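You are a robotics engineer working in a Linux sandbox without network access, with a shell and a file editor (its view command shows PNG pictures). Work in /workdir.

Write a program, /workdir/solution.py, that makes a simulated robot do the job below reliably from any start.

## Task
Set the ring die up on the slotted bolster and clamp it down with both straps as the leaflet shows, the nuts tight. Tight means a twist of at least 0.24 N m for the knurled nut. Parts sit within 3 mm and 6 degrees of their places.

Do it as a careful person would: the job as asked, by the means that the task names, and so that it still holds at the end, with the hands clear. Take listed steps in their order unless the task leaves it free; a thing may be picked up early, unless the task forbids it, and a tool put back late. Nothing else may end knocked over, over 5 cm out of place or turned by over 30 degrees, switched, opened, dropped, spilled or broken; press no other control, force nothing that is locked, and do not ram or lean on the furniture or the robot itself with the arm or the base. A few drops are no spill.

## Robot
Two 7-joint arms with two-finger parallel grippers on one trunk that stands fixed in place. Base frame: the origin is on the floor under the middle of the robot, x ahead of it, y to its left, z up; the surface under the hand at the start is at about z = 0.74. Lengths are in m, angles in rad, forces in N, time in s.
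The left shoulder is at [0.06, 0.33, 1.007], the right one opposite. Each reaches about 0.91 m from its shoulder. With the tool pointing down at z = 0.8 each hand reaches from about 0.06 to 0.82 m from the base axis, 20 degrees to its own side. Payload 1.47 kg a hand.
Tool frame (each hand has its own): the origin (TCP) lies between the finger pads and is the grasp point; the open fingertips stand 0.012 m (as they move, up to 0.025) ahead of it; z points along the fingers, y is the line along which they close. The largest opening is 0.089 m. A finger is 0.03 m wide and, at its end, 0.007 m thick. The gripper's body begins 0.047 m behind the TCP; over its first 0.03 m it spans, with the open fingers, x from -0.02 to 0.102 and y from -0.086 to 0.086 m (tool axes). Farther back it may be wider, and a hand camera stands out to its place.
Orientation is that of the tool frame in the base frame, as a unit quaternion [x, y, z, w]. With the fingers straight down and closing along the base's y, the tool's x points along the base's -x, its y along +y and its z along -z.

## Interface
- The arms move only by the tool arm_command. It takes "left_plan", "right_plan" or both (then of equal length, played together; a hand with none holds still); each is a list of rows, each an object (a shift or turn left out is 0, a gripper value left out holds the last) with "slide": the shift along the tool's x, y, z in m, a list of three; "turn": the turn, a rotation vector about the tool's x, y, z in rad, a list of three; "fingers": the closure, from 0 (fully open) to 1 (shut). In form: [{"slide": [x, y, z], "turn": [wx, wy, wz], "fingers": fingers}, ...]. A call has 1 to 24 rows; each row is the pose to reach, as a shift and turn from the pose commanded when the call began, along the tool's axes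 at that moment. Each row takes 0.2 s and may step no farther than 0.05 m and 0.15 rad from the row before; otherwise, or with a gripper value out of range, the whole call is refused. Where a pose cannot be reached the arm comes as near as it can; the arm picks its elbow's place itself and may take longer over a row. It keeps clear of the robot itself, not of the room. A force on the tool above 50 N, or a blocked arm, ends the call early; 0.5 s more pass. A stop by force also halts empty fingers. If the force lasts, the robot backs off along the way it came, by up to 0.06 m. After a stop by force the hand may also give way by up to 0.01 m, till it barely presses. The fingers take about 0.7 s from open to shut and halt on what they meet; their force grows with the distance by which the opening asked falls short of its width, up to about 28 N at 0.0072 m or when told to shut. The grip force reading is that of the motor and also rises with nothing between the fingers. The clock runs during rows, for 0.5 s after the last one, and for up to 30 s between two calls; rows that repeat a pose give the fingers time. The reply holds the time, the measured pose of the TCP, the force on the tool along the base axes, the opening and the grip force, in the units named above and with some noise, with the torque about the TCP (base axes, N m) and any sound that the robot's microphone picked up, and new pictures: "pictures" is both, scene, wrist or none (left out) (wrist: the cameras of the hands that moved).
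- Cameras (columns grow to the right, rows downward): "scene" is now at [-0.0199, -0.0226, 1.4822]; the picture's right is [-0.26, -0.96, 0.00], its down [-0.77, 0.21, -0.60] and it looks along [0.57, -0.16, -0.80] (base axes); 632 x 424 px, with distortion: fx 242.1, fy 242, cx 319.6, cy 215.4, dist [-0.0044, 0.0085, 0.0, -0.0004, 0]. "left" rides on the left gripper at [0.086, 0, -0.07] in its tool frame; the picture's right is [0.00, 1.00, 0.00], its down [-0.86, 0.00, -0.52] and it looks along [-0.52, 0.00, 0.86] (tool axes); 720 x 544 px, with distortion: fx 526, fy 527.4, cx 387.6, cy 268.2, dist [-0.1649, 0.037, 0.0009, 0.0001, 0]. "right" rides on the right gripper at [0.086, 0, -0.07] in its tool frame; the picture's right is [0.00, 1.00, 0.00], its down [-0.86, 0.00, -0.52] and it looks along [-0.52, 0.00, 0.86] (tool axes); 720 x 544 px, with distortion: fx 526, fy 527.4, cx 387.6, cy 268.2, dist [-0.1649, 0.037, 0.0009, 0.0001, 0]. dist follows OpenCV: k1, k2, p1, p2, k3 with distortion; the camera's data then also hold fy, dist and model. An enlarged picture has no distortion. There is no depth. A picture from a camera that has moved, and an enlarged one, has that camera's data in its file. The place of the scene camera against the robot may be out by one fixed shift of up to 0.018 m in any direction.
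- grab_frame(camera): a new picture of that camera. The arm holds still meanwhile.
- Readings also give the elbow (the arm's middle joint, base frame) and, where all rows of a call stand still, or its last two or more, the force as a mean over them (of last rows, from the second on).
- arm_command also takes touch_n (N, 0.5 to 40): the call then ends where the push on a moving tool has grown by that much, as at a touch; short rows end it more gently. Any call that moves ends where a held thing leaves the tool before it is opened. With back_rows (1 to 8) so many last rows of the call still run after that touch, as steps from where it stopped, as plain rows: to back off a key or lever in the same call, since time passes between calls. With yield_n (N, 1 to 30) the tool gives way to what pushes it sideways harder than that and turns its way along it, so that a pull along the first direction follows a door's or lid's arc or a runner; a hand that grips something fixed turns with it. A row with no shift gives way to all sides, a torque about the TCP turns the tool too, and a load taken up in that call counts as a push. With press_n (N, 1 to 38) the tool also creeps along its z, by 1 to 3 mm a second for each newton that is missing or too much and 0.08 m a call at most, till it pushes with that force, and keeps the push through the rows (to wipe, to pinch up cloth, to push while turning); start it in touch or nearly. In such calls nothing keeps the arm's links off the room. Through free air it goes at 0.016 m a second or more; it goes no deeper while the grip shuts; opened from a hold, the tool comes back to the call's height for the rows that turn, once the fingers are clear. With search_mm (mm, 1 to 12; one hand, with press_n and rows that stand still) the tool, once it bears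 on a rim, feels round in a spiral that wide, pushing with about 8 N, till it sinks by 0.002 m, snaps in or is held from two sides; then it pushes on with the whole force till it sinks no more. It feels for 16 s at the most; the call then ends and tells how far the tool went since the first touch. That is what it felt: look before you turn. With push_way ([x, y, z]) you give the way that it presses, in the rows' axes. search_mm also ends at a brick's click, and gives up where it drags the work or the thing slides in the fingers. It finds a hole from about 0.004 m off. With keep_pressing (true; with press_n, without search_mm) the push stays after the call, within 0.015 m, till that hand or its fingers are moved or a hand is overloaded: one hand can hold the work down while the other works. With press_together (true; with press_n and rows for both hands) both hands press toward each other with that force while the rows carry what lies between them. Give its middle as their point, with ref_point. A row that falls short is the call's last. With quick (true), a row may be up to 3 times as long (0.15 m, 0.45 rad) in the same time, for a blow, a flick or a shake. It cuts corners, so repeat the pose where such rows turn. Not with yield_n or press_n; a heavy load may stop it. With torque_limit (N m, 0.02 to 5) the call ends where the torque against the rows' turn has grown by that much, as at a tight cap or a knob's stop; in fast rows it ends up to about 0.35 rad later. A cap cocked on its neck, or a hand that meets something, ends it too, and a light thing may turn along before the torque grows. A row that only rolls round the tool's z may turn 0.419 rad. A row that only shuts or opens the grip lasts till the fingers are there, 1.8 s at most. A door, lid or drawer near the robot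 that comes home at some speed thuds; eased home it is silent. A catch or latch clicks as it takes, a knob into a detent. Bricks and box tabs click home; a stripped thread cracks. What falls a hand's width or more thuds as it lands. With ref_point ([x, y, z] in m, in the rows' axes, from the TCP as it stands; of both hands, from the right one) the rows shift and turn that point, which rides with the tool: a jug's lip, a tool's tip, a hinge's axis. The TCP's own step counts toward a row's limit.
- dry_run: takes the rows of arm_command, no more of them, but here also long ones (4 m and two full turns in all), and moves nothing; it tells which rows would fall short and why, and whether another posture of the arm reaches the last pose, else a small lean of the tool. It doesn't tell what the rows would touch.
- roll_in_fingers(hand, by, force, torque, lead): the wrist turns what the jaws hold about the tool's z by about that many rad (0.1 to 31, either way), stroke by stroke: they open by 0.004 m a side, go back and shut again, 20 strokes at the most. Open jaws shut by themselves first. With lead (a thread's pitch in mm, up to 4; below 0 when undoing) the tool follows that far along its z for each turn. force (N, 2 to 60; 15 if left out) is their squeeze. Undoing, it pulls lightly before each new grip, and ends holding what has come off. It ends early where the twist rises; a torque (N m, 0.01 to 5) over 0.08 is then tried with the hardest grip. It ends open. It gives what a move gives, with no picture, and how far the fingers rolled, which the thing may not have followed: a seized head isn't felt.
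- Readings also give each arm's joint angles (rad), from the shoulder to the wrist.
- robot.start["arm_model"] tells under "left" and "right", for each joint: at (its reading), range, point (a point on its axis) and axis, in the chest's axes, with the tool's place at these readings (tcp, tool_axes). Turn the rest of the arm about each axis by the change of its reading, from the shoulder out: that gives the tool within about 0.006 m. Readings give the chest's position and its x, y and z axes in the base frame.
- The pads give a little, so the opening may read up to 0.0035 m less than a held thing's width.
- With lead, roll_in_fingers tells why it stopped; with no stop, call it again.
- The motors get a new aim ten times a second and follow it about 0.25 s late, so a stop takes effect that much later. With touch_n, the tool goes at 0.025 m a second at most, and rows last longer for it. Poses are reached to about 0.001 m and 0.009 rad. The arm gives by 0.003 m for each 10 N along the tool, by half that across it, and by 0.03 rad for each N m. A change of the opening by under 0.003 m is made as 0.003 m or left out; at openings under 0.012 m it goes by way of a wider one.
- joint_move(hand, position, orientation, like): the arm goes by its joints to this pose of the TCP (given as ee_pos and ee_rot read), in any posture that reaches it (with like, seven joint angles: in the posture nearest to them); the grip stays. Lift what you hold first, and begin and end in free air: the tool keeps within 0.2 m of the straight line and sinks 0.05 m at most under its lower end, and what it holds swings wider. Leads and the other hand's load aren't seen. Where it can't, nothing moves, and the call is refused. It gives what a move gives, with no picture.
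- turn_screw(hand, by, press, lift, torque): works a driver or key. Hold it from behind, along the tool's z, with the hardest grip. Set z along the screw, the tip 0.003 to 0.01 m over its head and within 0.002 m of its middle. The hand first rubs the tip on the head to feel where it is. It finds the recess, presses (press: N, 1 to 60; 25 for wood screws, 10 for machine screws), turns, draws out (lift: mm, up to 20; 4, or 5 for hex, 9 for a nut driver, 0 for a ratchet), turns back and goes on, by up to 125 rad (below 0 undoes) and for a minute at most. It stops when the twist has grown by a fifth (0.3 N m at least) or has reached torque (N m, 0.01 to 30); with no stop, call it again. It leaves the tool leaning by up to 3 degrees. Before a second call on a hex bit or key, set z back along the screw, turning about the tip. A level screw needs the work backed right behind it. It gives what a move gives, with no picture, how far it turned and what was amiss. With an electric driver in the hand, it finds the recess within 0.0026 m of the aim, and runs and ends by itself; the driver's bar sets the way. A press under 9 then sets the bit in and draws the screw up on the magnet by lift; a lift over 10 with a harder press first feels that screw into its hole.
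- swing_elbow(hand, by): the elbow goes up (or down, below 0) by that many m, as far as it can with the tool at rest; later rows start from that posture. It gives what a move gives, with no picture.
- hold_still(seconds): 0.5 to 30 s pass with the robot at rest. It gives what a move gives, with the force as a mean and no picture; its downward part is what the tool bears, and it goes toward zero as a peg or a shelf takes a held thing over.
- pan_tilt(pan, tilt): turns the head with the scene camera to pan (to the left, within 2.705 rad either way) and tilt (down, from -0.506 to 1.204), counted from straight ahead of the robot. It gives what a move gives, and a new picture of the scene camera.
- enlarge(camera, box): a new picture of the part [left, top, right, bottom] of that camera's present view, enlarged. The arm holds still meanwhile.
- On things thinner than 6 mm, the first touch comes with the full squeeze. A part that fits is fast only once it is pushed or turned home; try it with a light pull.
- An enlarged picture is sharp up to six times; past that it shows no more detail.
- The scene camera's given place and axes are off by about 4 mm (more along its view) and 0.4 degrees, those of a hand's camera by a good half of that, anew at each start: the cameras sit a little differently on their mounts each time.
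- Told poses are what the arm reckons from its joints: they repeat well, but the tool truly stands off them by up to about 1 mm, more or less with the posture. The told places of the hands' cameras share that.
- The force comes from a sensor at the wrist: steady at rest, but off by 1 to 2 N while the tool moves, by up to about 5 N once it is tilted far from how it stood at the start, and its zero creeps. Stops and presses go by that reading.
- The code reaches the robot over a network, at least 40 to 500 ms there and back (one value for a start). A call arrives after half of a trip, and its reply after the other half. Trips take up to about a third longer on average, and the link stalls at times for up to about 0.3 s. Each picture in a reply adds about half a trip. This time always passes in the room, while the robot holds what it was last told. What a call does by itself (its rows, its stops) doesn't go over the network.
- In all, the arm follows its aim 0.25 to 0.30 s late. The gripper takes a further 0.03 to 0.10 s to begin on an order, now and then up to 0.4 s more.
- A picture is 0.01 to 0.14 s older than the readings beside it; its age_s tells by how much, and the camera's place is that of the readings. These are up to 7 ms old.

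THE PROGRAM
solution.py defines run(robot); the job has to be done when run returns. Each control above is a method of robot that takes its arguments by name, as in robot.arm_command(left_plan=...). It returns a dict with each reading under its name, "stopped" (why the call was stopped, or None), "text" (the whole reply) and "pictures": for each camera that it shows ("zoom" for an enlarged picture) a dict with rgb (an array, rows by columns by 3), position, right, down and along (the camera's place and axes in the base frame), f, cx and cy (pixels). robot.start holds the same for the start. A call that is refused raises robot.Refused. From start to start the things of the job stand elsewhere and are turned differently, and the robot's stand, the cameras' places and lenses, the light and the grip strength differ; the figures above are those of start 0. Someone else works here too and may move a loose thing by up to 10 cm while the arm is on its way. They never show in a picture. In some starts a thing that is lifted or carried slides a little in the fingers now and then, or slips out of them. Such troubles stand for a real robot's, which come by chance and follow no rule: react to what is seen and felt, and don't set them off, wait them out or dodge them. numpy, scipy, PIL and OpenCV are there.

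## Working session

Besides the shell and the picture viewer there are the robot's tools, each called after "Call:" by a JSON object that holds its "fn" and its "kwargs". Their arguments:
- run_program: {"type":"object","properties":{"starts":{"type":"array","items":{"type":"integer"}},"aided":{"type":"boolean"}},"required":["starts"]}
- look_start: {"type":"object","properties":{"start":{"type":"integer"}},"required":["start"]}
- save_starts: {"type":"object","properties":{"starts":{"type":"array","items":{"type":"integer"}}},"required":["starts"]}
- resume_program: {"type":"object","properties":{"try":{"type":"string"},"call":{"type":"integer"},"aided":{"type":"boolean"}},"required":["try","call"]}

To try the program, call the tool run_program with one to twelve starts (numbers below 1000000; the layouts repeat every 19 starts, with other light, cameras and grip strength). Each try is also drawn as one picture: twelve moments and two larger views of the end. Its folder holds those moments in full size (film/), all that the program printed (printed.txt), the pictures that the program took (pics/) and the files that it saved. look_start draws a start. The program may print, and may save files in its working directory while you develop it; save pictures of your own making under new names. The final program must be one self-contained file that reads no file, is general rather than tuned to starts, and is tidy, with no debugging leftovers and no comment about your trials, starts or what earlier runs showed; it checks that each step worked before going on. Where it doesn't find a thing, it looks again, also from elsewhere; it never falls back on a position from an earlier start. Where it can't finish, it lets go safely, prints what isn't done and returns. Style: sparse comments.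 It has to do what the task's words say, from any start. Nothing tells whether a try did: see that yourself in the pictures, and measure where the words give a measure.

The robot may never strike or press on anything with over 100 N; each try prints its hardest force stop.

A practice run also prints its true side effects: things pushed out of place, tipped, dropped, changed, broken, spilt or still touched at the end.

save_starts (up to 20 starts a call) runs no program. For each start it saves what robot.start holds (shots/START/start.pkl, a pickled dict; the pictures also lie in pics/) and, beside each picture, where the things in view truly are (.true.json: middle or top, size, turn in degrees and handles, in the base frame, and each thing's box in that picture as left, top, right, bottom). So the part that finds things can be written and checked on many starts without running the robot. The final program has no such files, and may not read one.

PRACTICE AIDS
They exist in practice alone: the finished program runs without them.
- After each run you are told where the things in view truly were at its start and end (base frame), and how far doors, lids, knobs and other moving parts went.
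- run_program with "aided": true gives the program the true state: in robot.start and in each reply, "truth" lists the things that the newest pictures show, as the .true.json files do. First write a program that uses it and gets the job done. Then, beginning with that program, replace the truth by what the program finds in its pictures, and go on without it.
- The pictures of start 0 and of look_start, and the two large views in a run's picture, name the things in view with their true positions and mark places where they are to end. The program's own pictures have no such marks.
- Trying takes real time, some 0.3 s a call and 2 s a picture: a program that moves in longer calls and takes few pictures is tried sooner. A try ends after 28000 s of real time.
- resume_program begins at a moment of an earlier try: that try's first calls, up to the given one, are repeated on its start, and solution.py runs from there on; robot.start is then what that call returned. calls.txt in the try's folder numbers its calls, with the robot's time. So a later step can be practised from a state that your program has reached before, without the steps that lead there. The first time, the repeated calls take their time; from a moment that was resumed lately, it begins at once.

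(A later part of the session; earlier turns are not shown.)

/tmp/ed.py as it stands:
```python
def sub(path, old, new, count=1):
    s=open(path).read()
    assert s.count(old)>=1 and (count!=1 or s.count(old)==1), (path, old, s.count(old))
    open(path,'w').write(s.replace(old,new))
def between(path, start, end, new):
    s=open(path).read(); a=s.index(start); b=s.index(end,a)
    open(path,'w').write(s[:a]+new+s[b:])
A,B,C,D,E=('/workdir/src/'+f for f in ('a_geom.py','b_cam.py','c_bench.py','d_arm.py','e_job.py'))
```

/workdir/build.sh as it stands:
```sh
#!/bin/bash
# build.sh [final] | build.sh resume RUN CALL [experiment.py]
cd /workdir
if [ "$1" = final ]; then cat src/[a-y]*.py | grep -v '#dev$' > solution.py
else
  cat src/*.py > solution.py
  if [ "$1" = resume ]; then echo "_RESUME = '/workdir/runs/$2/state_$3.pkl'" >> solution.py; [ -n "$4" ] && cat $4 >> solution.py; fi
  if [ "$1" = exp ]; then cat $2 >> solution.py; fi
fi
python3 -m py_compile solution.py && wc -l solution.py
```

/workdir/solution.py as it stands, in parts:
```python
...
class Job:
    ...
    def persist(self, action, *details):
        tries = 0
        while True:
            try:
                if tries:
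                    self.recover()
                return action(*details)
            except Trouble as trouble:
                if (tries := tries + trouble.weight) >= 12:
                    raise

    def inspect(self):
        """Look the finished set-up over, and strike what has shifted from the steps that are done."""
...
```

View /workdir/dbg/die_a.png

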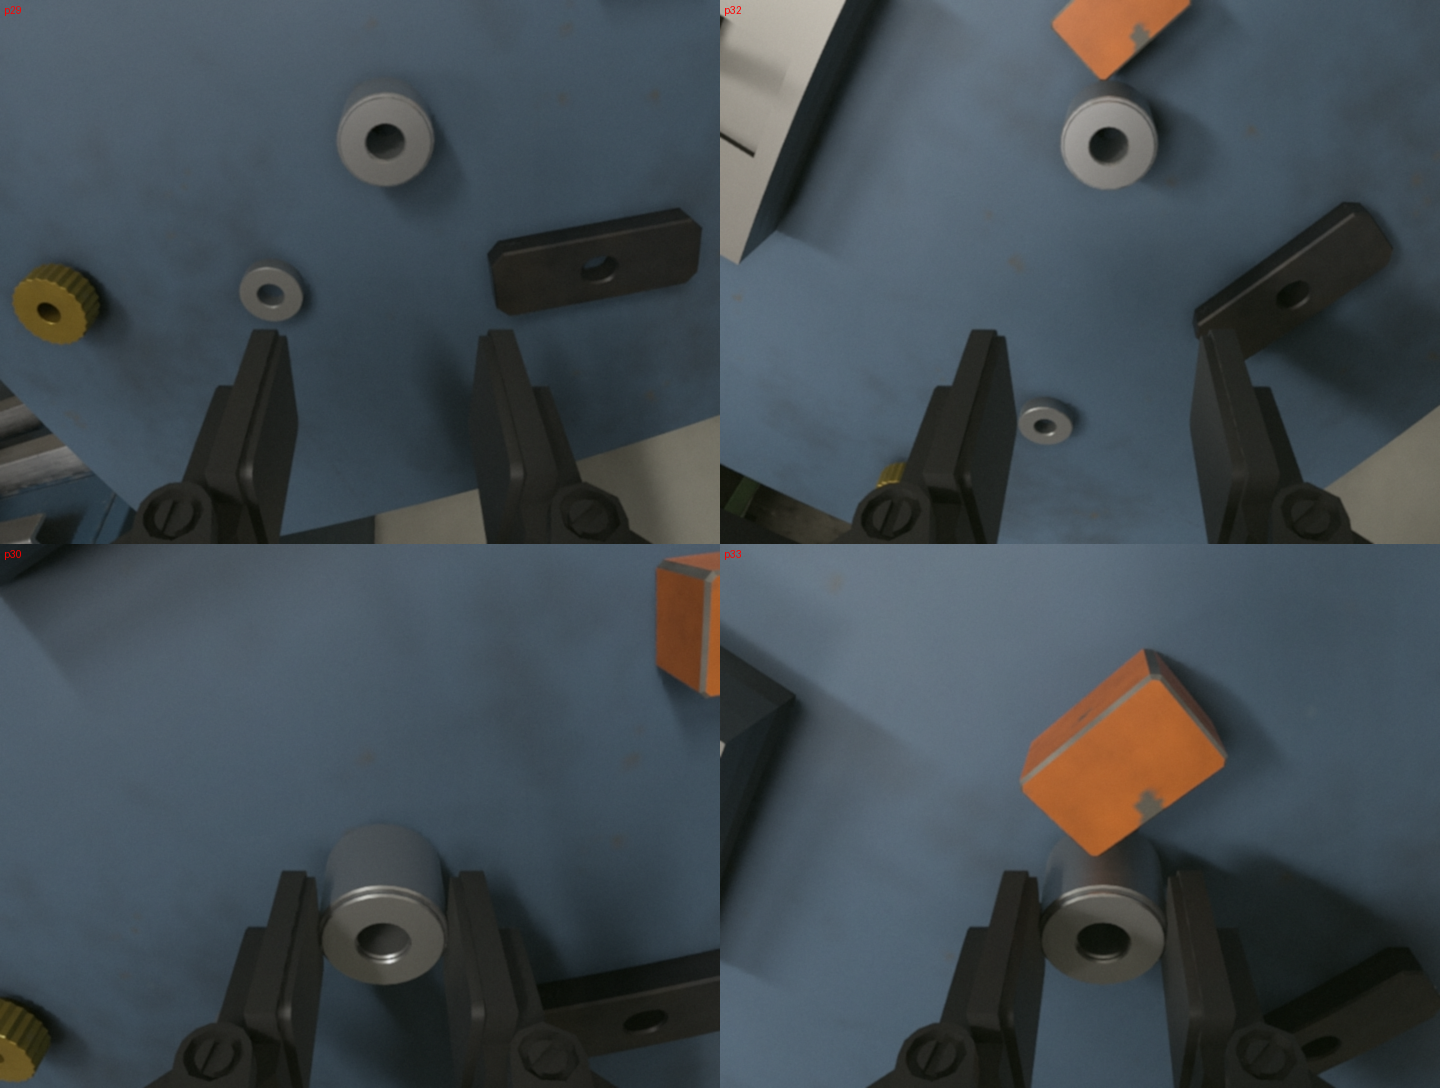

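```bash
cd /workdir; head -20 runs/035_start210/calls.txt; grep -l "left the tool" runs/035_*/trace.txt; grep -c "" runs/035_*/calls.txt; f=$(grep -l "left the tool" runs/035_*/trace.txt | head -1); n=$(grep "left the tool" $f | head -1 | cut -d' ' -f1); d=$(dirname $f); echo $d $n; sed -n "$((n-2)),$((n+3))p" $d/calls.txt
```

```text
1 3.4 s joint_move
2 9.0 s joint_move
3 11.0 s arm_command
4 12.0 s arm_command
5 15.3 s arm_command
6 16.3 s arm_command
7 21.6 s arm_command
8 24.4 s arm_command
9 25.4 s arm_command
10 28.5 s arm_command
11 29.5 s arm_command
12 43.8 s arm_command
13 44.8 s arm_command
14 50.4 s arm_command
15 53.2 s arm_command
16 54.2 s arm_command
17 57.4 s arm_command
18 58.6 s arm_command
19 63.9 s arm_command
20 65.1 s arm_command
runs/035_start216/trace.txt
runs/035_start217/trace.txt
runs/035_start218/trace.txt
runs/035_start223/trace.txt
runs/035_start209/calls.txt:322
runs/035_start210/calls.txt:288
runs/035_start212/calls.txt:331
runs/035_start213/calls.txt:301
runs/035_start214/calls.txt:306
runs/035_start215/calls.txt:303
runs/035_start216/calls.txt:415
runs/035_start217/calls.txt:312
runs/035_start218/calls.txt:405
runs/035_start223/calls.txt:341
runs/035_start216 70
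68 169.1 s arm_command
69 170.0 s arm_command
70 171.5 s arm_command
71 172.4 s arm_command
72 173.4 s arm_command
73 175.5 s arm_command
```

```bash
cd /workdir; cat > /tmp/e2.py <<'EOF'
exec(open('/tmp/ed.py').read())
sub(E, """                if (tries := tries + trouble.weight) >= 12:
                    raise
""", """                if (tries := tries + trouble.weight) >= 12:
                    raise
                print(f'Trying again: {trouble}.')
""")
sub(E, """        except Trouble as trouble:
            print(f'Stopped: {trouble}.')""", """        except Exception as trouble:
            print(f'Stopped: {trouble}.')""")
EOF
python3 /tmp/e2.py; ./build.sh final; tail -60 solution.py; md5sum solution.py
```

```text
1698 solution.py
                if arm.holds() and not arm.feel(raised(arm.aim, 0.045), 15, 0.025):
                    with suppress(Trouble):
                        self.put_down(arm)
            if arm.holds():
                arm.feel(raised(arm.aim, self.bench.z - arm.aim[2, 3]), 4, 0.02)
            if arm.thing is not None or arm.tool[2, 3] < self.bench.z + 0.2:
                if arm.thing is not None:
                    thing, arm.thing = arm.thing, None
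                    pose = arm.tool @ arm.hold
                    way = (thing.pose - pose)[:3, 3]
                    thing.pose = shifted(pose, unit(way) * min(np.linalg.norm(way), 0.05))
                    self.bench.forget(thing)
                arm.play([arm.tool], min(arm.gap + 0.012, OPEN) if arm.pinches() else None)
                arm.play(arm.route(arm.aim, arm.within(arm.aim @ frame((0, 0, -0.07)))))
            if arm.stuck:
                arm.get_clear(self.bench.z)
            if arm is self.left and apart(arm.tool, PARKED['left']) > 0.02:
                self.travel(arm, PARKED['left'])

    def persist(self, action, *details):
        tries = 0
        while True:
            try:
                if tries:
                    self.recover()
                return action(*details)
            except Trouble as trouble:
                if (tries := tries + trouble.weight) >= 12:
                    raise
                print(f'Trying again: {trouble}.')

    def inspect(self):
        """Look the finished set-up over, and strike what has shifted from the steps that are done."""
        views = list(self.look_from(self.round_about(self.bench.bolster.pose[:3, 3], 0.2)[:3]))
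        for step, thing in list(self.done.items()):
            if thing.kind in ('die', 'strap', 'nut') and not self.sits(views, thing, self.seat(step)):
                del self.done[step]

    def work(self):
        self.left.jump(PARKED['left'])
        self.right.jump(STATIONS[0])
        for step in STEPS:
            self.persist(self.set_up, step)
        self.persist(self.inspect)

    def leave(self):
        self.recover()
        self.travel(self.right, PARKED['right'])


def run(robot):
    job = Job(robot)
    for action in (job.work, lambda: job.persist(job.leave)):
        try:
            action()
        except Exception as trouble:
            print(f'Stopped: {trouble}.')
    undone = [f'{"right" if x > 0 else "left"} {kind}' if x else kind
              for kind, x, z in STEPS if (kind, x, z) not in job.done]
    print('Not done: ' + ', '.join(undone) + '.' if undone else 'The die is set up and clamped.')
c84f328929aac99d62207952cc4f2424  solution.py
```

Call:
{"fn": "run_program", "kwargs": {"starts": [1000,1001,1002,1003,1004,1005,1006,1007,1008,1009]}}

```text
start 1000: the program ran to its end; ended at 885 s after 367 calls; force stops 0; side effects: none; picture: runs/038_start1000/film.png
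truly, at the start (base frame, m): die holder middle [0.48, -0.393, 0.749], turned -21.0 degrees; ring die middle [0.371, -0.223, 0.754], turned -67.0 degrees; tee bolt middle [0.631, 0.07, 0.776], turned 26.0 degrees; heel block middle [0.392, 0.027, 0.75], turned -62.0 degrees; clamp strap middle [0.448, 0.11, 0.746], turned -74.0 degrees; thick washer middle [0.68, 0.15, 0.744], turned 55.0 degrees; tee bolt middle [0.396, -0.13, 0.776], turned 157.0 degrees; heel block middle [0.403, -0.314, 0.75], turned -5.0 degrees; clamp strap middle [0.625, -0.271, 0.746], turned 75.0 degrees; thick washer middle [0.588, -0.184, 0.744], turned -20.0 degrees; knurled nut middle [0.331, 0.004, 0.749], turned -4.0 degrees; knurled nut middle [0.542, -0.308, 0.749], turned -12.0 degrees; slotted bolster middle [0.489, -0.11, 0.76], turned -90.0 degrees; tag carton middle [0.478, 0.27, 0.749], turned 0.0 degrees; clip carton middle [0.368, 0.27, 0.749], turned 0.0 degrees; brown mailer right inner wall middle [0.411, 0.341, 0.741], turned to 0.0 degrees (shut 90.0, open 0.0)
truly, at the end (base frame, m): die holder middle [0.498, -0.11, 0.777], turned 90.0 degrees; ring die middle [0.498, -0.11, 0.782], turned -87.0 degrees; heel block middle [0.499, -0.003, 0.775], turned -90.0 degrees; clamp strap middle [0.499, -0.183, 0.792], turned -90.0 degrees; thick washer middle [0.498, -0.038, 0.802], turned 46.0 degrees; tee bolt middle [0.498, -0.038, 0.785], turned -3.0 degrees; heel block middle [0.499, -0.216, 0.775], turned 90.0 degrees; clamp strap middle [0.499, -0.037, 0.792], turned 90.0 degrees; thick washer middle [0.499, -0.181, 0.802], turned -58.0 degrees; knurled nut middle [0.499, -0.182, 0.815], turned -67.0 degrees; knurled nut middle [0.498, -0.038, 0.815], turned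 66.0 degrees; brown mailer left front ear middle [0.322, 0.661, 0.741], turned to -0.0 degrees (shut 90.0, open 0.0); brown mailer left outer wall middle [0.411, 0.67, 0.741], turned to -0.0 degrees (shut 90.0, open 0.0); brown mailer left inner wall middle [0.411, 0.739, 0.741], turned to 0.0 degrees (shut 90.0, open 0.0); brown mailer front wall middle [0.321, 0.54, 0.741], turned to 0.0 degrees (shut 90.0, open 0.0); brown mailer middle [0.411, 0.54, 0.741], turned -90.0 degrees
truly, parts that move: brown mailer right inner wall turns from 90 (shut) to 0 (open) degrees: 0 at the start, 0 to 0 on the way, 0 at the end; brown mailer left front ear turns from 90 (shut) to 0 (open) degrees: -0 at the start, -0 to -0 on the way, -0 at the end; brown mailer left outer wall turns from 90 (shut) to 0 (open) degrees: -0 at the start, -0 to -0 on the way, -0 at the end; brown mailer left inner wall turns from 90 (shut) to 0 (open) degrees: 0 at the start, 0 to 0 on the way, 0 at the end; brown mailer front wall turns from 90 (shut) to 0 (open) degrees: 0 at the start, 0 to 0 on the way, 0 at the end; brown mailer left wall top turns from 90 (shut) to 0 (open) degrees: 0 at the start, 0 to 0 on the way, 0 at the end; brown mailer right lid wing turns from 90 (shut) to 0 (open) degrees: 0 at the start, 0 to 0 on the way, 0 at the end; brown mailer right back ear turns from 90 (shut) to 0 (open) degrees: 0 at the start, 0 to 0 on the way, 0 at the end
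Trying again: the right arm stopped in row 6 (right hand): the held thing left the tool; the commanded pose is now the measured one.
Trying again: the bolt does not lie as it did.
Trying again: the bolt does not lie as it did.
The die is set up and clamped.

start 1001: the program ran to its end; ended at 655 s after 299 calls; force stops 0; side effects: none; picture: runs/038_start1001/film.png
truly, at the start (base frame, m): die holder middle [0.454, -0.399, 0.749], turned 88.0 degrees; ring die middle [0.377, 0.04, 0.754], turned 29.0 degrees; tee bolt middle [0.526, 0.02, 0.776], turned 18.0 degrees; heel block middle [0.576, 0.007, 0.75], turned -95.0 degrees; clamp strap middle [0.38, 0.106, 0.746], turned 11.0 degrees; thick washer middle [0.521, 0.067, 0.744], turned -45.0 degrees; tee bolt middle [0.515, -0.515, 0.776], turned 111.0 degrees; heel block middle [0.376, -0.253, 0.75], turned -41.0 degrees; clamp strap middle [0.304, -0.558, 0.746], turned -107.0 degrees; thick washer middle [0.385, -0.185, 0.744], turned 118.0 degrees; knurled nut middle [0.348, -0.019, 0.749], turned 121.0 degrees; knurled nut middle [0.33, -0.339, 0.749], turned -170.0 degrees; slotted bolster middle [0.489, -0.21, 0.76], turned -90.0 degrees; tag carton middle [0.478, 0.17, 0.749], turned 0.0 degrees; clip carton middle [0.368, 0.17, 0.749], turned 0.0 degrees; brown mailer right inner wall middle [0.412, 0.241, 0.741], turned to 0.0 degrees (shut 90.0, open 0.0)
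truly, at the end (base frame, m): die holder middle [0.498, -0.21, 0.777], turned 90.0 degrees; ring die middle [0.498, -0.211, 0.782], turned -18.0 degrees; tee bolt middle [0.498, -0.282, 0.785], turned -1.0 degrees; heel block middle [0.498, -0.315, 0.775], turned -90.0 degrees; clamp strap middle [0.498, -0.138, 0.792], turned -91.0 degrees; thick washer middle [0.498, -0.282, 0.802], turned -37.0 degrees; heel block middle [0.498, -0.104, 0.775], turned -90.0 degrees; clamp strap middle [0.498, -0.283, 0.792], turned -91.0 degrees; thick washer middle [0.498, -0.138, 0.802], turned 125.0 degrees; knurled nut middle [0.498, -0.282, 0.815], turned 16.0 degrees; knurled nut middle [0.498, -0.138, 0.815], turned 170.0 degrees; brown mailer left inner wall middle [0.412, 0.639, 0.741], turned to 0.0 degrees (shut 90.0, open 0.0); brown mailer left wall top middle [0.412, 0.605, 0.741], turned to 0.0 degrees (shut 90.0, open 0.0); brown mailer left front ear middle [0.322, 0.561, 0.741], turned to -0.0 degrees (shut 90.0, open 0.0); brown mailer left outer wall middle [0.412, 0.57, 0.741], turned to -0.0 degrees (shut 90.0, open 0.0); brown mailer left back ear middle [0.501, 0.561, 0.741], turned to 0.0 degrees (shut 90.0, open 0.0)
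truly, parts that move: brown mailer right inner wall turns from 90 (shut) to 0 (open) degrees: 0 at the start, 0 to 0 on the way, 0 at the end; brown mailer left inner wall turns from 90 (shut) to 0 (open) degrees: 0 at the start, 0 to 0 on the way, 0 at the end; brown mailer left front ear turns from 90 (shut) to 0 (open) degrees: -0 at the start, -0 to -0 on the way, -0 at the end; brown mailer left wall top turns from 90 (shut) to 0 (open) degrees: 0 at the start, 0 to 0 on the way, 0 at the end; brown mailer right wall top turns from 90 (shut) to 0 (open) degrees: 0 at the start, 0 to 0 on the way, 0 at the end; brown mailer left outer wall turns from 90 (shut) to 0 (open) degrees: -0 at the start, -0 to -0 on the way, -0 at the end; brown mailer left back ear turns from 90 (shut) to 0 (open) degrees: 0 at the start, 0 to 0 on the way, 0 at the end
The die is set up and clamped.

start 1002: the program ran to its end; ended at 947 s after 465 calls; force stops 0; side effects: none; picture: runs/038_start1002/film.png
truly, at the start (base frame, m): die holder middle [0.4, -0.157, 0.749], turned -90.0 degrees; ring die middle [0.468, -0.28, 0.754], turned 10.0 degrees; tee bolt middle [0.665, -0.046, 0.776], turned 67.0 degrees; heel block middle [0.711, 0.056, 0.75], turned 36.0 degrees; clamp strap middle [0.56, 0.186, 0.746], turned 109.0 degrees; thick washer middle [0.523, 0.077, 0.744], turned 156.0 degrees; tee bolt middle [0.391, -0.264, 0.776], turned 104.0 degrees; heel block middle [0.673, -0.323, 0.75], turned -155.0 degrees; clamp strap middle [0.424, -0.362, 0.746], turned -132.0 degrees; knurled nut middle [0.6, 0.079, 0.749], turned 66.0 degrees; knurled nut middle [0.394, -0.033, 0.749], turned 108.0 degrees; slotted bolster middle [0.539, -0.11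, 0.76], turned -90.0 degrees; clip carton middle [0.418, 0.27, 0.749], turned 0.0 degrees; tag carton middle [0.528, 0.27, 0.749], turned 0.0 degrees; leaflet middle [0.822, -0.221, 0.873], turned -90.0 degrees; brown mailer right inner wall middle [0.461, 0.341, 0.741], turned to 0.0 degrees (shut 90.0, open 0.0)
truly, at the end (base frame, m): die holder middle [0.548, -0.11, 0.777], turned -90.0 degrees; tee bolt middle [0.549, -0.182, 0.785], turned 90.0 degrees; heel block middle [0.549, -0.004, 0.775], turned -90.0 degrees; clamp strap middle [0.548, -0.038, 0.792], turned 90.0 degrees; thick washer middle [0.549, -0.182, 0.802], turned 165.0 degrees; heel block middle [0.548, -0.216, 0.775], turned -90.0 degrees; clamp strap middle [0.549, -0.182, 0.792], turned -90.0 degrees; knurled nut middle [0.548, -0.038, 0.815], turned 27.0 degrees; knurled nut middle [0.549, -0.182, 0.815], turned -16.0 degrees; brown mailer left front ear middle [0.372, 0.661, 0.741], turned to -0.0 degrees (shut 90.0, open 0.0); brown mailer front wall middle [0.371, 0.54, 0.741], turned to 0.0 degrees (shut 90.0, open 0.0); brown mailer left outer wall middle [0.461, 0.67, 0.741], turned to -0.0 degrees (shut 90.0, open 0.0); brown mailer left inner wall middle [0.461, 0.739, 0.741], turned to 0.0 degrees (shut 90.0, open 0.0); brown mailer middle [0.461, 0.54, 0.741], turned -90.0 degrees; brown mailer left back ear middle [0.55, 0.661, 0.741], turned to 0.0 degrees (shut 90.0, open 0.0)
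truly, parts that move: brown mailer right inner wall turns from 90 (shut) to 0 (open) degrees: 0 at the start, 0 to 0 on the way, 0 at the end; brown mailer left front ear turns from 90 (shut) to 0 (open) degrees: -0 at the start, -0 to -0 on the way, -0 at the end; brown mailer front wall turns from 90 (shut) to 0 (open) degrees: 0 at the start, 0 to 0 on the way, 0 at the end; brown mailer left outer wall turns from 90 (shut) to 0 (open) degrees: -0 at the start, -0 to -0 on the way, -0 at the end; brown mailer left inner wall turns from 90 (shut) to 0 (open) degrees: 0 at the start, 0 to 0 on the way, 0 at the end; brown mailer left wall top turns from 90 (shut) to 0 (open) degrees: 0 at the start, 0 to 0 on the way, 0 at the end; brown mailer right wall top turns from 90 (shut) to 0 (open) degrees: 0 at the start, 0 to 0 on the way, 0 at the end; brown mailer right back ear turns from 90 (shut) to 0 (open) degrees: 0 at the start, 0 to 0 on the way, 0 at the end
Trying again: the right arm stopped in row 8 (right hand): the held thing left the tool; the commanded pose is now the measured one.
Trying again: the heel is not held as it should be.
Trying again: the heel did not go in.
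Trying again: the heel did not go in.
Trying again: the heel did not go in.
Trying again: the right arm stopped in row 4 (right hand): the held thing left the tool; the commanded pose is now the measured one.
Trying again: the right arm stopped in row 4 (right hand): the held thing left the tool; the commanded pose is now the measured one.
Trying again: the right arm stopped in row 7 (right hand): the held thing left the tool; the commanded pose is now the measured one.
The die is set up and clamped.

start 1003: the program ran to its end; ended at 905 s after 397 calls; force stops 0; side effects: none; picture: runs/038_start1003/film.png
truly, at the start (base frame, m): die holder middle [0.354, -0.317, 0.749], turned 95.0 degrees; ring die middle [0.348, -0.148, 0.754], turned 91.0 degrees; tee bolt middle [0.401, -0.048, 0.776], turned 119.0 degrees; heel block middle [0.545, 0.059, 0.75], turned -138.0 degrees; clamp strap middle [0.296, 0.103, 0.746], turned -107.0 degrees; tee bolt middle [0.609, 0.024, 0.776], turned 94.0 degrees; clamp strap middle [0.408, -0.435, 0.746], turned -107.0 degrees; thick washer middle [0.505, -0.333, 0.744], turned 155.0 degrees; knurled nut middle [0.478, 0.159, 0.749], turned -152.0 degrees; knurled nut middle [0.526, -0.48, 0.749], turned 36.0 degrees; slotted bolster middle [0.489, -0.11, 0.76], turned -90.0 degrees; tag carton middle [0.478, 0.27, 0.749], turned 0.0 degrees; clip carton middle [0.368, 0.27, 0.749], turned 0.0 degrees; leaflet middle [0.788, -0.032, 0.873], turned -89.0 degrees; brown mailer right inner wall middle [0.412, 0.341, 0.741], turned to 0.0 degrees (shut 90.0, open 0.0)
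truly, at the end (base frame, m): die holder middle [0.498, -0.11, 0.777], turned 90.0 degrees; tee bolt middle [0.498, -0.182, 0.785], turned 89.0 degrees; heel block middle [0.498, -0.216, 0.775], turned -90.0 degrees; clamp strap middle [0.498, -0.038, 0.792], turned -90.0 degrees; thick washer middle [0.498, -0.182, 0.802], turned 6.0 degrees; tee bolt middle [0.498, -0.038, 0.785], turned 87.0 degrees; heel block middle [0.498, -0.003, 0.775], turned 90.0 degrees; clamp strap middle [0.498, -0.182, 0.792], turned -90.0 degrees; knurled nut middle [0.498, -0.182, 0.815], turned 170.0 degrees; knurled nut middle [0.498, -0.038, 0.815], turned 96.0 degrees; brown mailer left front ear middle [0.322, 0.661, 0.741], turned to -0.0 degrees (shut 90.0, open 0.0); brown mailer left outer wall middle [0.412, 0.67, 0.741], turned to -0.0 degrees (shut 90.0, open 0.0); brown mailer left inner wall middle [0.412, 0.739, 0.741], turned to 0.0 degrees (shut 90.0, open 0.0); brown mailer front wall middle [0.321, 0.54, 0.741], turned to 0.0 degrees (shut 90.0, open 0.0); brown mailer middle [0.412, 0.54, 0.741], turned -90.0 degrees; brown mailer left back ear middle [0.501, 0.661, 0.741], turned to 0.0 degrees (shut 90.0, open 0.0)
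truly, parts that move: brown mailer right inner wall turns from 90 (shut) to 0 (open) degrees: 0 at the start, 0 to 0 on the way, 0 at the end; brown mailer left front ear turns from 90 (shut) to 0 (open) degrees: -0 at the start, -0 to -0 on the way, -0 at the end; brown mailer left outer wall turns from 90 (shut) to 0 (open) degrees: -0 at the start, -0 to -0 on the way, -0 at the end; brown mailer left inner wall turns from 90 (shut) to 0 (open) degrees: 0 at the start, 0 to 0 on the way, 0 at the end; brown mailer front wall turns from 90 (shut) to 0 (open) degrees: 0 at the start, 0 to 0 on the way, 0 at the end; brown mailer left back ear turns from 90 (shut) to 0 (open) degrees: 0 at the start, 0 to 0 on the way, 0 at the end; brown mailer left wall top turns from 90 (shut) to 0 (open) degrees: 0 at the start, 0 to 0 on the way, 0 at the end; brown mailer right back ear turns from 90 (shut) to 0 (open) degrees: 0 at the start, 0 to 0 on the way, 0 at the end
Trying again: the bolt did not go in.
Trying again: the die is not between the fingers.
Trying again: the die does not lie as it did.
Trying again: the right arm stopped in row 14 (right hand): the held thing left the tool; the commanded pose is now the measured one.
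Trying again: the washer is not held as it should be.
Trying again: the nut is not held as it should be.
Trying again: the right arm stopped in row 4 (right hand): the held thing left the tool; the commanded pose is now the measured one.
The die is set up and clamped.

start 1004: the program ran to its end; ended at 773 s after 354 calls; force stops 0; side effects: none; picture: runs/038_start1004/film.png
truly, at the start (base frame, m): die holder middle [0.348, -0.29, 0.749], turned 4.0 degrees; ring die middle [0.309, 0.059, 0.754], turned -141.0 degrees; tee bolt middle [0.37, -0.101, 0.776], turned 102.0 degrees; heel block middle [0.606, 0.012, 0.75], turned -152.0 degrees; clamp strap middle [0.426, 0.117, 0.746], turned -57.0 degrees; thick washer middle [0.424, 0.207, 0.744], turned 52.0 degrees; tee bolt middle [0.4, -0.399, 0.776], turned -174.0 degrees; heel block middle [0.379, -0.031, 0.75], turned -164.0 degrees; clamp strap middle [0.59, -0.15, 0.746], turned 76.0 degrees; thick washer middle [0.622, -0.047, 0.744], turned -124.0 degrees; knurled nut middle [0.292, -0.052, 0.749], turned -19.0 degrees; knurled nut middle [0.449, -0.484, 0.749], turned 112.0 degrees; slotted bolster middle [0.489, -0.11, 0.76], turned -90.0 degrees; leaflet middle [0.761, -0.14, 0.873], turned -87.0 degrees; clip carton middle [0.368, 0.27, 0.749], turned 0.0 degrees; tag carton middle [0.478, 0.27, 0.749], turned 0.0 degrees
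truly, at the end (base frame, m): die holder middle [0.498, -0.11, 0.777], turned 90.0 degrees; ring die middle [0.499, -0.11, 0.782], turned -106.0 degrees; tee bolt middle [0.499, -0.182, 0.785], turned 89.0 degrees; heel block middle [0.498, -0.216, 0.775], turned -90.0 degrees; clamp strap middle [0.498, -0.039, 0.792], turned -90.0 degrees; thick washer middle [0.499, -0.182, 0.802], turned 98.0 degrees; heel block middle [0.499, -0.003, 0.775], turned -90.0 degrees; clamp strap middle [0.499, -0.183, 0.792], turned 90.0 degrees; thick washer middle [0.498, -0.038, 0.802], turned -113.0 degrees; knurled nut middle [0.498, -0.038, 0.815], turned -12.0 degrees; knurled nut middle [0.499, -0.182, 0.815], turned 153.0 degrees; brown mailer left front ear middle [0.322, 0.661, 0.741], turned to -0.0 degrees (shut 90.0, open 0.0); brown mailer left outer wall middle [0.411, 0.67, 0.741], turned to -0.0 degrees (shut 90.0, open 0.0); brown mailer left wall top middle [0.411, 0.705, 0.741], turned to 0.0 degrees (shut 90.0, open 0.0); brown mailer left inner wall middle [0.411, 0.739, 0.741], turned to 0.0 degrees (shut 90.0, open 0.0); brown mailer front wall middle [0.321, 0.54, 0.741], turned to 0.0 degrees (shut 90.0, open 0.0)
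truly, parts that move: brown mailer left front ear turns from 90 (shut) to 0 (open) degrees: -0 at the start, -0 to -0 on the way, -0 at the end; brown mailer left outer wall turns from 90 (shut) to 0 (open) degrees: -0 at the start, -0 to -0 on the way, -0 at the end; brown mailer left wall top turns from 90 (shut) to 0 (open) degrees: 0 at the start, 0 to 0 on the way, 0 at the end; brown mailer left inner wall turns from 90 (shut) to 0 (open) degrees: 0 at the start, 0 to 0 on the way, 0 at the end; brown mailer right inner wall turns from 90 (shut) to 0 (open) degrees: 0 at the start, 0 to 0 on the way, 0 at the end; brown mailer right wall top turns from 90 (shut) to 0 (open) degrees: 0 at the start, 0 to 0 on the way, 0 at the end; brown mailer right outer wall turns from 90 (shut) to 0 (open) degrees: -0 at the start, -0 to -0 on the way, -0 at the end; brown mailer front wall turns from 90 (shut) to 0 (open) degrees: 0 at the start, 0 to 0 on the way, 0 at the end
Trying again: the die did not go in.
Trying again: the strap is not between the fingers.
Trying again: the strap does not lie as it did.
The die is set up and clamped.

start 1005: the program ran to its end; ended at 702 s after 319 calls; force stops 0; side effects: none; picture: runs/038_start1005/film.png
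truly, at the start (base frame, m): die holder middle [0.323, -0.207, 0.749], turned 168.0 degrees; tee bolt middle [0.385, 0.157, 0.776], turned 23.0 degrees; heel block middle [0.617, -0.125, 0.75], turned 75.0 degrees; clamp strap middle [0.368, 0.076, 0.746], turned -78.0 degrees; thick washer middle [0.548, 0.096, 0.744], turned 151.0 degrees; heel block middle [0.533, -0.28, 0.75], turned -52.0 degrees; clamp strap middle [0.536, -0.422, 0.746], turned -132.0 degrees; thick washer middle [0.396, -0.011, 0.744], turned -110.0 degrees; knurled nut middle [0.44, 0.208, 0.749], turned 72.0 degrees; knurled nut middle [0.365, -0.355, 0.749], turned -143.0 degrees; slotted bolster middle [0.489, -0.11, 0.76], turned -90.0 degrees; tag carton middle [0.478, 0.27, 0.749], turned 0.0 degrees; clip carton middle [0.368, 0.27, 0.749], turned 0.0 degrees; leaflet middle [0.778, -0.018, 0.873], turned -83.0 degrees; brown mailer right inner wall middle [0.411, 0.341, 0.741], turned to 0.0 degrees (shut 90.0, open 0.0)
truly, at the end (base frame, m): die holder middle [0.498, -0.11, 0.777], turned 90.0 degrees; tee bolt middle [0.499, -0.182, 0.785], turned 90.0 degrees; heel block middle [0.499, -0.216, 0.775], turned 90.0 degrees; clamp strap middle [0.498, -0.181, 0.792], turned -90.0 degrees; thick washer middle [0.498, -0.182, 0.802], turned 171.0 degrees; heel block middle [0.499, -0.004, 0.775], turned -90.0 degrees; clamp strap middle [0.498, -0.037, 0.792], turned -90.0 degrees; thick washer middle [0.498, -0.038, 0.802], turned -154.0 degrees; knurled nut middle [0.499, -0.182, 0.815], turned 38.0 degrees; knurled nut middle [0.499, -0.038, 0.815], turned -138.0 degrees; brown mailer left front ear middle [0.322, 0.661, 0.741], turned to -0.0 degrees (shut 90.0, open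 0.0); brown mailer left outer wall middle [0.411, 0.67, 0.741], turned to -0.0 degrees (shut 90.0, open 0.0); brown mailer left inner wall middle [0.411, 0.739, 0.741], turned to 0.0 degrees (shut 90.0, open 0.0); brown mailer front wall middle [0.321, 0.54, 0.741], turned to 0.0 degrees (shut 90.0, open 0.0); brown mailer middle [0.411, 0.54, 0.741], turned -90.0 degrees; brown mailer left back ear middle [0.5, 0.661, 0.741], turned to 0.0 degrees (shut 90.0, open 0.0)
truly, parts that move: brown mailer right inner wall turns from 90 (shut) to 0 (open) degrees: 0 at the start, 0 to 0 on the way, 0 at the end; brown mailer left front ear turns from 90 (shut) to 0 (open) degrees: -0 at the start, -0 to -0 on the way, -0 at the end; brown mailer left outer wall turns from 90 (shut) to 0 (open) degrees: -0 at the start, -0 to -0 on the way, -0 at the end; brown mailer left inner wall turns from 90 (shut) to 0 (open) degrees: 0 at the start, 0 to 0 on the way, 0 at the end; brown mailer front wall turns from 90 (shut) to 0 (open) degrees: 0 at the start, 0 to 0 on the way, 0 at the end; brown mailer left back ear turns from 90 (shut) to 0 (open) degrees: 0 at the start, 0 to 0 on the way, 0 at the end; brown mailer left wall top turns from 90 (shut) to 0 (open) degrees: 0 at the start, 0 to 0 on the way, 0 at the end; brown mailer right outer wall turns from 90 (shut) to 0 (open) degrees: -0 at the start, -0 to -0 on the way, -0 at the end
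Trying again: the right arm stopped in row 4 (right hand): the held thing left the tool; the commanded pose is now the measured one.
The die is set up and clamped.

start 1006: the program ran to its end; ended at 1143 s after 416 calls; force stops 0; side effects: none; picture: runs/038_start1006/film.png
truly, at the start (base frame, m): die holder middle [0.551, 0.094, 0.749], turned 15.0 degrees; ring die middle [0.746, -0.29, 0.754], turned 100.0 degrees; tee bolt middle [0.522, 0.168, 0.776], turned -12.0 degrees; heel block middle [0.446, -0.012, 0.75], turned 117.0 degrees; clamp strap middle [0.684, 0.129, 0.746], turned 122.0 degrees; thick washer middle [0.448, 0.099, 0.744], turned 159.0 degrees; tee bolt middle [0.815, -0.322, 0.776], turned -113.0 degrees; heel block middle [0.511, -0.324, 0.75], turned 85.0 degrees; clamp strap middle [0.479, -0.428, 0.746], turned 110.0 degrees; thick washer middle [0.43, -0.201, 0.744], turned 41.0 degrees; knurled nut middle [0.395, 0.095, 0.749], turned -108.0 degrees; knurled nut middle [0.62, -0.304, 0.749], turned 146.0 degrees; clip carton middle [0.468, 0.27, 0.749], turned 0.0 degrees; slotted bolster middle [0.589, -0.11, 0.76], turned -90.0 degrees; tag carton middle [0.578, 0.27, 0.749], turned 0.0 degrees; brown mailer right inner wall middle [0.511, 0.341, 0.741], turned to 0.0 degrees (shut 90.0, open 0.0)
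truly, at the end (base frame, m): die holder middle [0.598, -0.109, 0.777], turned -90.0 degrees; heel block middle [0.598, -0.003, 0.775], turned 90.0 degrees; clamp strap middle [0.599, -0.038, 0.792], turned 90.0 degrees; thick washer middle [0.599, -0.038, 0.802], turned 120.0 degrees; clamp strap middle [0.598, -0.181, 0.792], turned 90.0 degrees; knurled nut middle [0.598, -0.038, 0.815], turned -162.0 degrees; knurled nut middle [0.599, -0.182, 0.815], turned 142.0 degrees; ear defenders middle [0.15, -0.8, 1.001], turned 170.0 degrees; brown mailer middle [0.511, 0.54, 0.741], turned -90.0 degrees
truly, parts that move: brown mailer right inner wall turns from 90 (shut) to 0 (open) degrees: 0 at the start, 0 to 0 on the way, 0 at the end; brown mailer front wall turns from 90 (shut) to 0 (open) degrees: 0 at the start, 0 to 0 on the way, 0 at the end; brown mailer left outer wall turns from 90 (shut) to 0 (open) degrees: -0 at the start, -0 to -0 on the way, -0 at the end; brown mailer left front ear turns from 90 (shut) to 0 (open) degrees: -0 at the start, -0 to -0 on the way, -0 at the end; brown mailer left wall top turns from 90 (shut) to 0 (open) degrees: 0 at the start, 0 to 0 on the way, 0 at the end; brown mailer right wall top turns from 90 (shut) to 0 (open) degrees: 0 at the start, 0 to 0 on the way, 0 at the end; brown mailer right outer wall turns from 90 (shut) to 0 (open) degrees: -0 at the start, -0 to -0 on the way, -0 at the end; brown mailer right front ear turns from 90 (shut) to 0 (open) degrees: -0 at the start, -0 to -0 on the way, -0 at the end
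Trying again: the fingers met something at the holder.
Trying again: the holder does not lie as it did.
Trying again: the right arm stopped in row 4 (right hand): the held thing left the tool; the commanded pose is now the measured one.
Trying again: the right arm stopped in row 4 (right hand): the held thing left the tool; the commanded pose is now the measured one.
Trying again: the strap did not go in.
The die is set up and clamped.

start 1007: the program ran to its end; ended at 786 s after 346 calls; force stops 0; side effects: none; picture: runs/038_start1007/film.png
truly, at the start (base frame, m): die holder middle [0.394, 0.029, 0.749], turned -177.0 degrees; ring die middle [0.643, -0.452, 0.754], turned -49.0 degrees; tee bolt middle [0.653, 0.113, 0.776], turned 169.0 degrees; heel block middle [0.496, -0.267, 0.75], turned 18.0 degrees; clamp strap middle [0.709, -0.178, 0.746], turned -113.0 degrees; thick washer middle [0.431, -0.127, 0.744], turned -36.0 degrees; tee bolt middle [0.392, -0.212, 0.776], turned -178.0 degrees; heel block middle [0.498, -0.202, 0.75], turned -131.0 degrees; clamp strap middle [0.516, -0.519, 0.746], turned 171.0 degrees; thick washer middle [0.697, -0.457, 0.744], turned -119.0 degrees; knurled nut middle [0.482, 0.047, 0.749], turned -2.0 degrees; knurled nut middle [0.533, -0.386, 0.749], turned -107.0 degrees; slotted bolster middle [0.589, -0.16, 0.76], turned -90.0 degrees; clip carton middle [0.468, 0.22, 0.749], turned 0.0 degrees; tag carton middle [0.578, 0.22, 0.749], turned 0.0 degrees; brown mailer right inner wall middle [0.511, 0.291, 0.741], turned to 0.0 degrees (shut 90.0, open 0.0)
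truly, at the end (base frame, m): die holder middle [0.598, -0.16, 0.777], turned 90.0 degrees; tee bolt middle [0.598, -0.088, 0.785], turned 87.0 degrees; heel block middle [0.599, -0.266, 0.775], turned 90.0 degrees; clamp strap middle [0.598, -0.232, 0.792], turned -90.0 degrees; thick washer middle [0.598, -0.232, 0.802], turned -46.0 degrees; tee bolt middle [0.599, -0.232, 0.785], turned 179.0 degrees; heel block middle [0.599, -0.054, 0.775], turned -90.0 degrees; clamp strap middle [0.598, -0.088, 0.792], turned -90.0 degrees; knurled nut middle [0.599, -0.232, 0.815], turned -91.0 degrees; brown mailer left front ear middle [0.422, 0.611, 0.741], turned to -0.0 degrees (shut 90.0, open 0.0); brown mailer left inner wall middle [0.511, 0.689, 0.741], turned to 0.0 degrees (shut 90.0, open 0.0); brown mailer left outer wall middle [0.511, 0.62, 0.741], turned to -0.0 degrees (shut 90.0, open 0.0); brown mailer front wall middle [0.421, 0.49, 0.741], turned to 0.0 degrees (shut 90.0, open 0.0)
truly, parts that move: brown mailer right inner wall turns from 90 (shut) to 0 (open) degrees: 0 at the start, 0 to 0 on the way, 0 at the end; brown mailer left front ear turns from 90 (shut) to 0 (open) degrees: -0 at the start, -0 to -0 on the way, -0 at the end; brown mailer left inner wall turns from 90 (shut) to 0 (open) degrees: 0 at the start, 0 to 0 on the way, 0 at the end; brown mailer left outer wall turns from 90 (shut) to 0 (open) degrees: -0 at the start, -0 to -0 on the way, -0 at the end; brown mailer left wall top turns from 90 (shut) to 0 (open) degrees: 0 at the start, 0 to 0 on the way, 0 at the end; brown mailer front wall turns from 90 (shut) to 0 (open) degrees: 0 at the start, 0 to 0 on the way, 0 at the end; brown mailer right wall top turns from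 90 (shut) to 0 (open) degrees: 0 at the start, 0 to 0 on the way, 0 at the end; brown mailer right back ear turns from 90 (shut) to 0 (open) degrees: 0 at the start, 0 to 0 on the way, 0 at the end
Trying again: the right arm stopped in row 4 (right hand): the held thing left the tool; the commanded pose is now the measured one.
The die is set up and clamped.

start 1008: the program ran to its end; ended at 717 s after 287 calls; force stops 0; side effects: none; picture: runs/038_start1008/film.png
truly, at the start (base frame, m): die holder middle [0.383, -0.45, 0.749], turned 107.0 degrees; ring die middle [0.485, -0.356, 0.754], turned -162.0 degrees; tee bolt middle [0.67, -0.168, 0.776], turned 93.0 degrees; heel block middle [0.442, -0.219, 0.75], turned 33.0 degrees; clamp strap middle [0.367, 0.006, 0.746], turned -116.0 degrees; tee bolt middle [0.504, -0.53, 0.776], turned -141.0 degrees; heel block middle [0.515, -0.463, 0.75], turned -93.0 degrees; clamp strap middle [0.609, -0.333, 0.746], turned 171.0 degrees; thick washer middle [0.369, -0.221, 0.744], turned 176.0 degrees; knurled nut middle [0.636, 0.049, 0.749], turned -120.0 degrees; knurled nut middle [0.67, -0.254, 0.749], turned 100.0 degrees; slotted bolster middle [0.539, -0.16, 0.76], turned -90.0 degrees; clip carton middle [0.418, 0.22, 0.749], turned 0.0 degrees; tag carton middle [0.528, 0.22, 0.749], turned 0.0 degrees; leaflet middle [0.821, -0.149, 0.873], turned -88.0 degrees; brown mailer right inner wall middle [0.462, 0.291, 0.741], turned to 0.0 degrees (shut 90.0, open 0.0)
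truly, at the end (base frame, m): die holder middle [0.548, -0.16, 0.777], turned 90.0 degrees; ring die middle [0.548, -0.16, 0.782], turned -147.0 degrees; tee bolt middle [0.548, -0.088, 0.785], turned 87.0 degrees; heel block middle [0.548, -0.054, 0.775], turned 90.0 degrees; clamp strap middle [0.547, -0.23, 0.792], turned -90.0 degrees; tee bolt middle [0.547, -0.232, 0.785], turned -93.0 degrees; heel block middle [0.548, -0.265, 0.775], turned -90.0 degrees; clamp strap middle [0.548, -0.087, 0.792], turned -90.0 degrees; thick washer middle [0.547, -0.232, 0.802], turned 171.0 degrees; knurled nut middle [0.547, -0.232, 0.815], turned 157.0 degrees; brown mailer left front ear middle [0.372, 0.611, 0.741], turned to -0.0 degrees (shut 90.0, open 0.0); brown mailer left inner wall middle [0.462, 0.689, 0.741], turned to 0.0 degrees (shut 90.0, open 0.0); brown mailer left outer wall middle [0.462, 0.62, 0.741], turned to -0.0 degrees (shut 90.0, open 0.0); brown mailer front wall middle [0.371, 0.49, 0.741], turned to 0.0 degrees (shut 90.0, open 0.0); brown mailer middle [0.462, 0.49, 0.741], turned -90.0 degrees; brown mailer left back ear middle [0.551, 0.611, 0.741], turned to 0.0 degrees (shut 90.0, open 0.0)
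truly, parts that move: brown mailer right inner wall turns from 90 (shut) to 0 (open) degrees: 0 at the start, 0 to 0 on the way, 0 at the end; brown mailer left front ear turns from 90 (shut) to 0 (open) degrees: -0 at the start, -0 to -0 on the way, -0 at the end; brown mailer left inner wall turns from 90 (shut) to 0 (open) degrees: 0 at the start, 0 to 0 on the way, 0 at the end; brown mailer left outer wall turns from 90 (shut) to 0 (open) degrees: -0 at the start, -0 to -0 on the way, -0 at the end; brown mailer front wall turns from 90 (shut) to 0 (open) degrees: 0 at the start, 0 to 0 on the way, 0 at the end; brown mailer left wall top turns from 90 (shut) to 0 (open) degrees: 0 at the start, 0 to 0 on the way, 0 at the end; brown mailer left back ear turns from 90 (shut) to 0 (open) degrees: 0 at the start, 0 to 0 on the way, 0 at the end; brown mailer right front ear turns from 90 (shut) to 0 (open) degrees: -0 at the start, -0 to -0 on the way, -0 at the end
The die is set up and clamped.

start 1009: the program ran to its end; ended at 840 s after 394 calls; force stops 0; side effects: none; picture: runs/038_start1009/film.png
truly, at the start (base frame, m): die holder middle [0.391, -0.093, 0.749], turned -65.0 degrees; ring die middle [0.524, -0.398, 0.754], turned -71.0 degrees; tee bolt middle [0.639, 0.223, 0.776], turned -92.0 degrees; heel block middle [0.507, 0.156, 0.75], turned -2.0 degrees; clamp strap middle [0.72, -0.052, 0.746], turned -94.0 degrees; thick washer middle [0.41, -0.185, 0.744], turned -79.0 degrees; tee bolt middle [0.378, -0.38, 0.776], turned -111.0 degrees; heel block middle [0.685, -0.188, 0.75], turned 155.0 degrees; clamp strap middle [0.595, -0.314, 0.746], turned -49.0 degrees; thick washer middle [0.487, -0.001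, 0.744], turned 173.0 degrees; knurled nut middle [0.447, 0.187, 0.749], turned -43.0 degrees; knurled nut middle [0.456, -0.308, 0.749], turned 90.0 degrees; slotted bolster middle [0.589, -0.11, 0.76], turned -90.0 degrees; clip carton middle [0.468, 0.27, 0.749], turned 0.0 degrees; tag carton middle [0.578, 0.27, 0.749], turned 0.0 degrees; brown mailer right inner wall middle [0.511, 0.341, 0.741], turned to 0.0 degrees (shut 90.0, open 0.0)
truly, at the end (base frame, m): die holder middle [0.598, -0.11, 0.777], turned -90.0 degrees; tee bolt middle [0.598, -0.038, 0.785], turned -90.0 degrees; heel block middle [0.599, -0.216, 0.775], turned -90.0 degrees; clamp strap middle [0.598, -0.038, 0.792], turned -90.0 degrees; thick washer middle [0.598, -0.182, 0.802], turned -9.0 degrees; heel block middle [0.598, -0.003, 0.775], turned 90.0 degrees; clamp strap middle [0.598, -0.182, 0.792], turned -90.0 degrees; thick washer middle [0.598, -0.037, 0.802], turned -173.0 degrees; knurled nut middle [0.598, -0.038, 0.815], turned -128.0 degrees; knurled nut middle [0.599, -0.182, 0.815], turned 107.0 degrees; brown mailer left front ear middle [0.422, 0.661, 0.741], turned to -0.0 degrees (shut 90.0, open 0.0); brown mailer front wall middle [0.421, 0.54, 0.741], turned to 0.0 degrees (shut 90.0, open 0.0); brown mailer left outer wall middle [0.511, 0.67, 0.741], turned to -0.0 degrees (shut 90.0, open 0.0); ear defenders middle [0.15, -0.8, 1.001], turned 170.0 degrees; brown mailer left inner wall middle [0.511, 0.739, 0.741], turned to 0.0 degrees (shut 90.0, open 0.0); brown mailer middle [0.511, 0.54, 0.741], turned -90.0 degrees
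truly, parts that move: brown mailer right inner wall turns from 90 (shut) to 0 (open) degrees: 0 at the start, 0 to 0 on the way, 0 at the end; brown mailer left front ear turns from 90 (shut) to 0 (open) degrees: -0 at the start, -0 to -0 on the way, -0 at the end; brown mailer front wall turns from 90 (shut) to 0 (open) degrees: 0 at the start, 0 to 0 on the way, 0 at the end; brown mailer left outer wall turns from 90 (shut) to 0 (open) degrees: -0 at the start, -0 to -0 on the way, -0 at the end; brown mailer left inner wall turns from 90 (shut) to 0 (open) degrees: 0 at the start, 0 to 0 on the way, 0 at the end; brown mailer left wall top turns from 90 (shut) to 0 (open) degrees: 0 at the start, 0 to 0 on the way, 0 at the end; brown mailer right back ear turns from 90 (shut) to 0 (open) degrees: 0 at the start, 0 to 0 on the way, 0 at the end; brown mailer right outer wall turns from 90 (shut) to 0 (open) degrees: -0 at the start, -0 to -0 on the way, -0 at the end
Trying again: the die did not go in.
Trying again: the strap is not held as it should be.
The die is set up and clamped.
```

```bash
cd /workdir; cp solution.py solution_038.py; python3 - <<'EOF'
import glob, os
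from PIL import Image, ImageDraw
for part, starts in enumerate((range(1000,1004), range(1004,1007), range(1007,1010))):
    rows=[]
    for s in starts:
        files=[f for f in sorted(glob.glob(f'runs/038_start{s}/pics/*.png'), key=lambda f:int(os.path.basename(f).split('_')[0]))][-3:]
        ims=[Image.open(f).convert('RGB').crop((0,0,720,440)) for f in files]
        for im in ims: ImageDraw.Draw(im).text((4,4),str(s),fill=(255,0,0))
        rows.append(ims)
    M=Image.new('RGB',(720*3,440*len(rows)))
    for j,r in enumerate(rows):
        for i,im in enumerate(r): M.paste(im,(720*i,440*j))
    M.save(f'dbg/end{part}.png')
EOF
```

```text
(no output)
```

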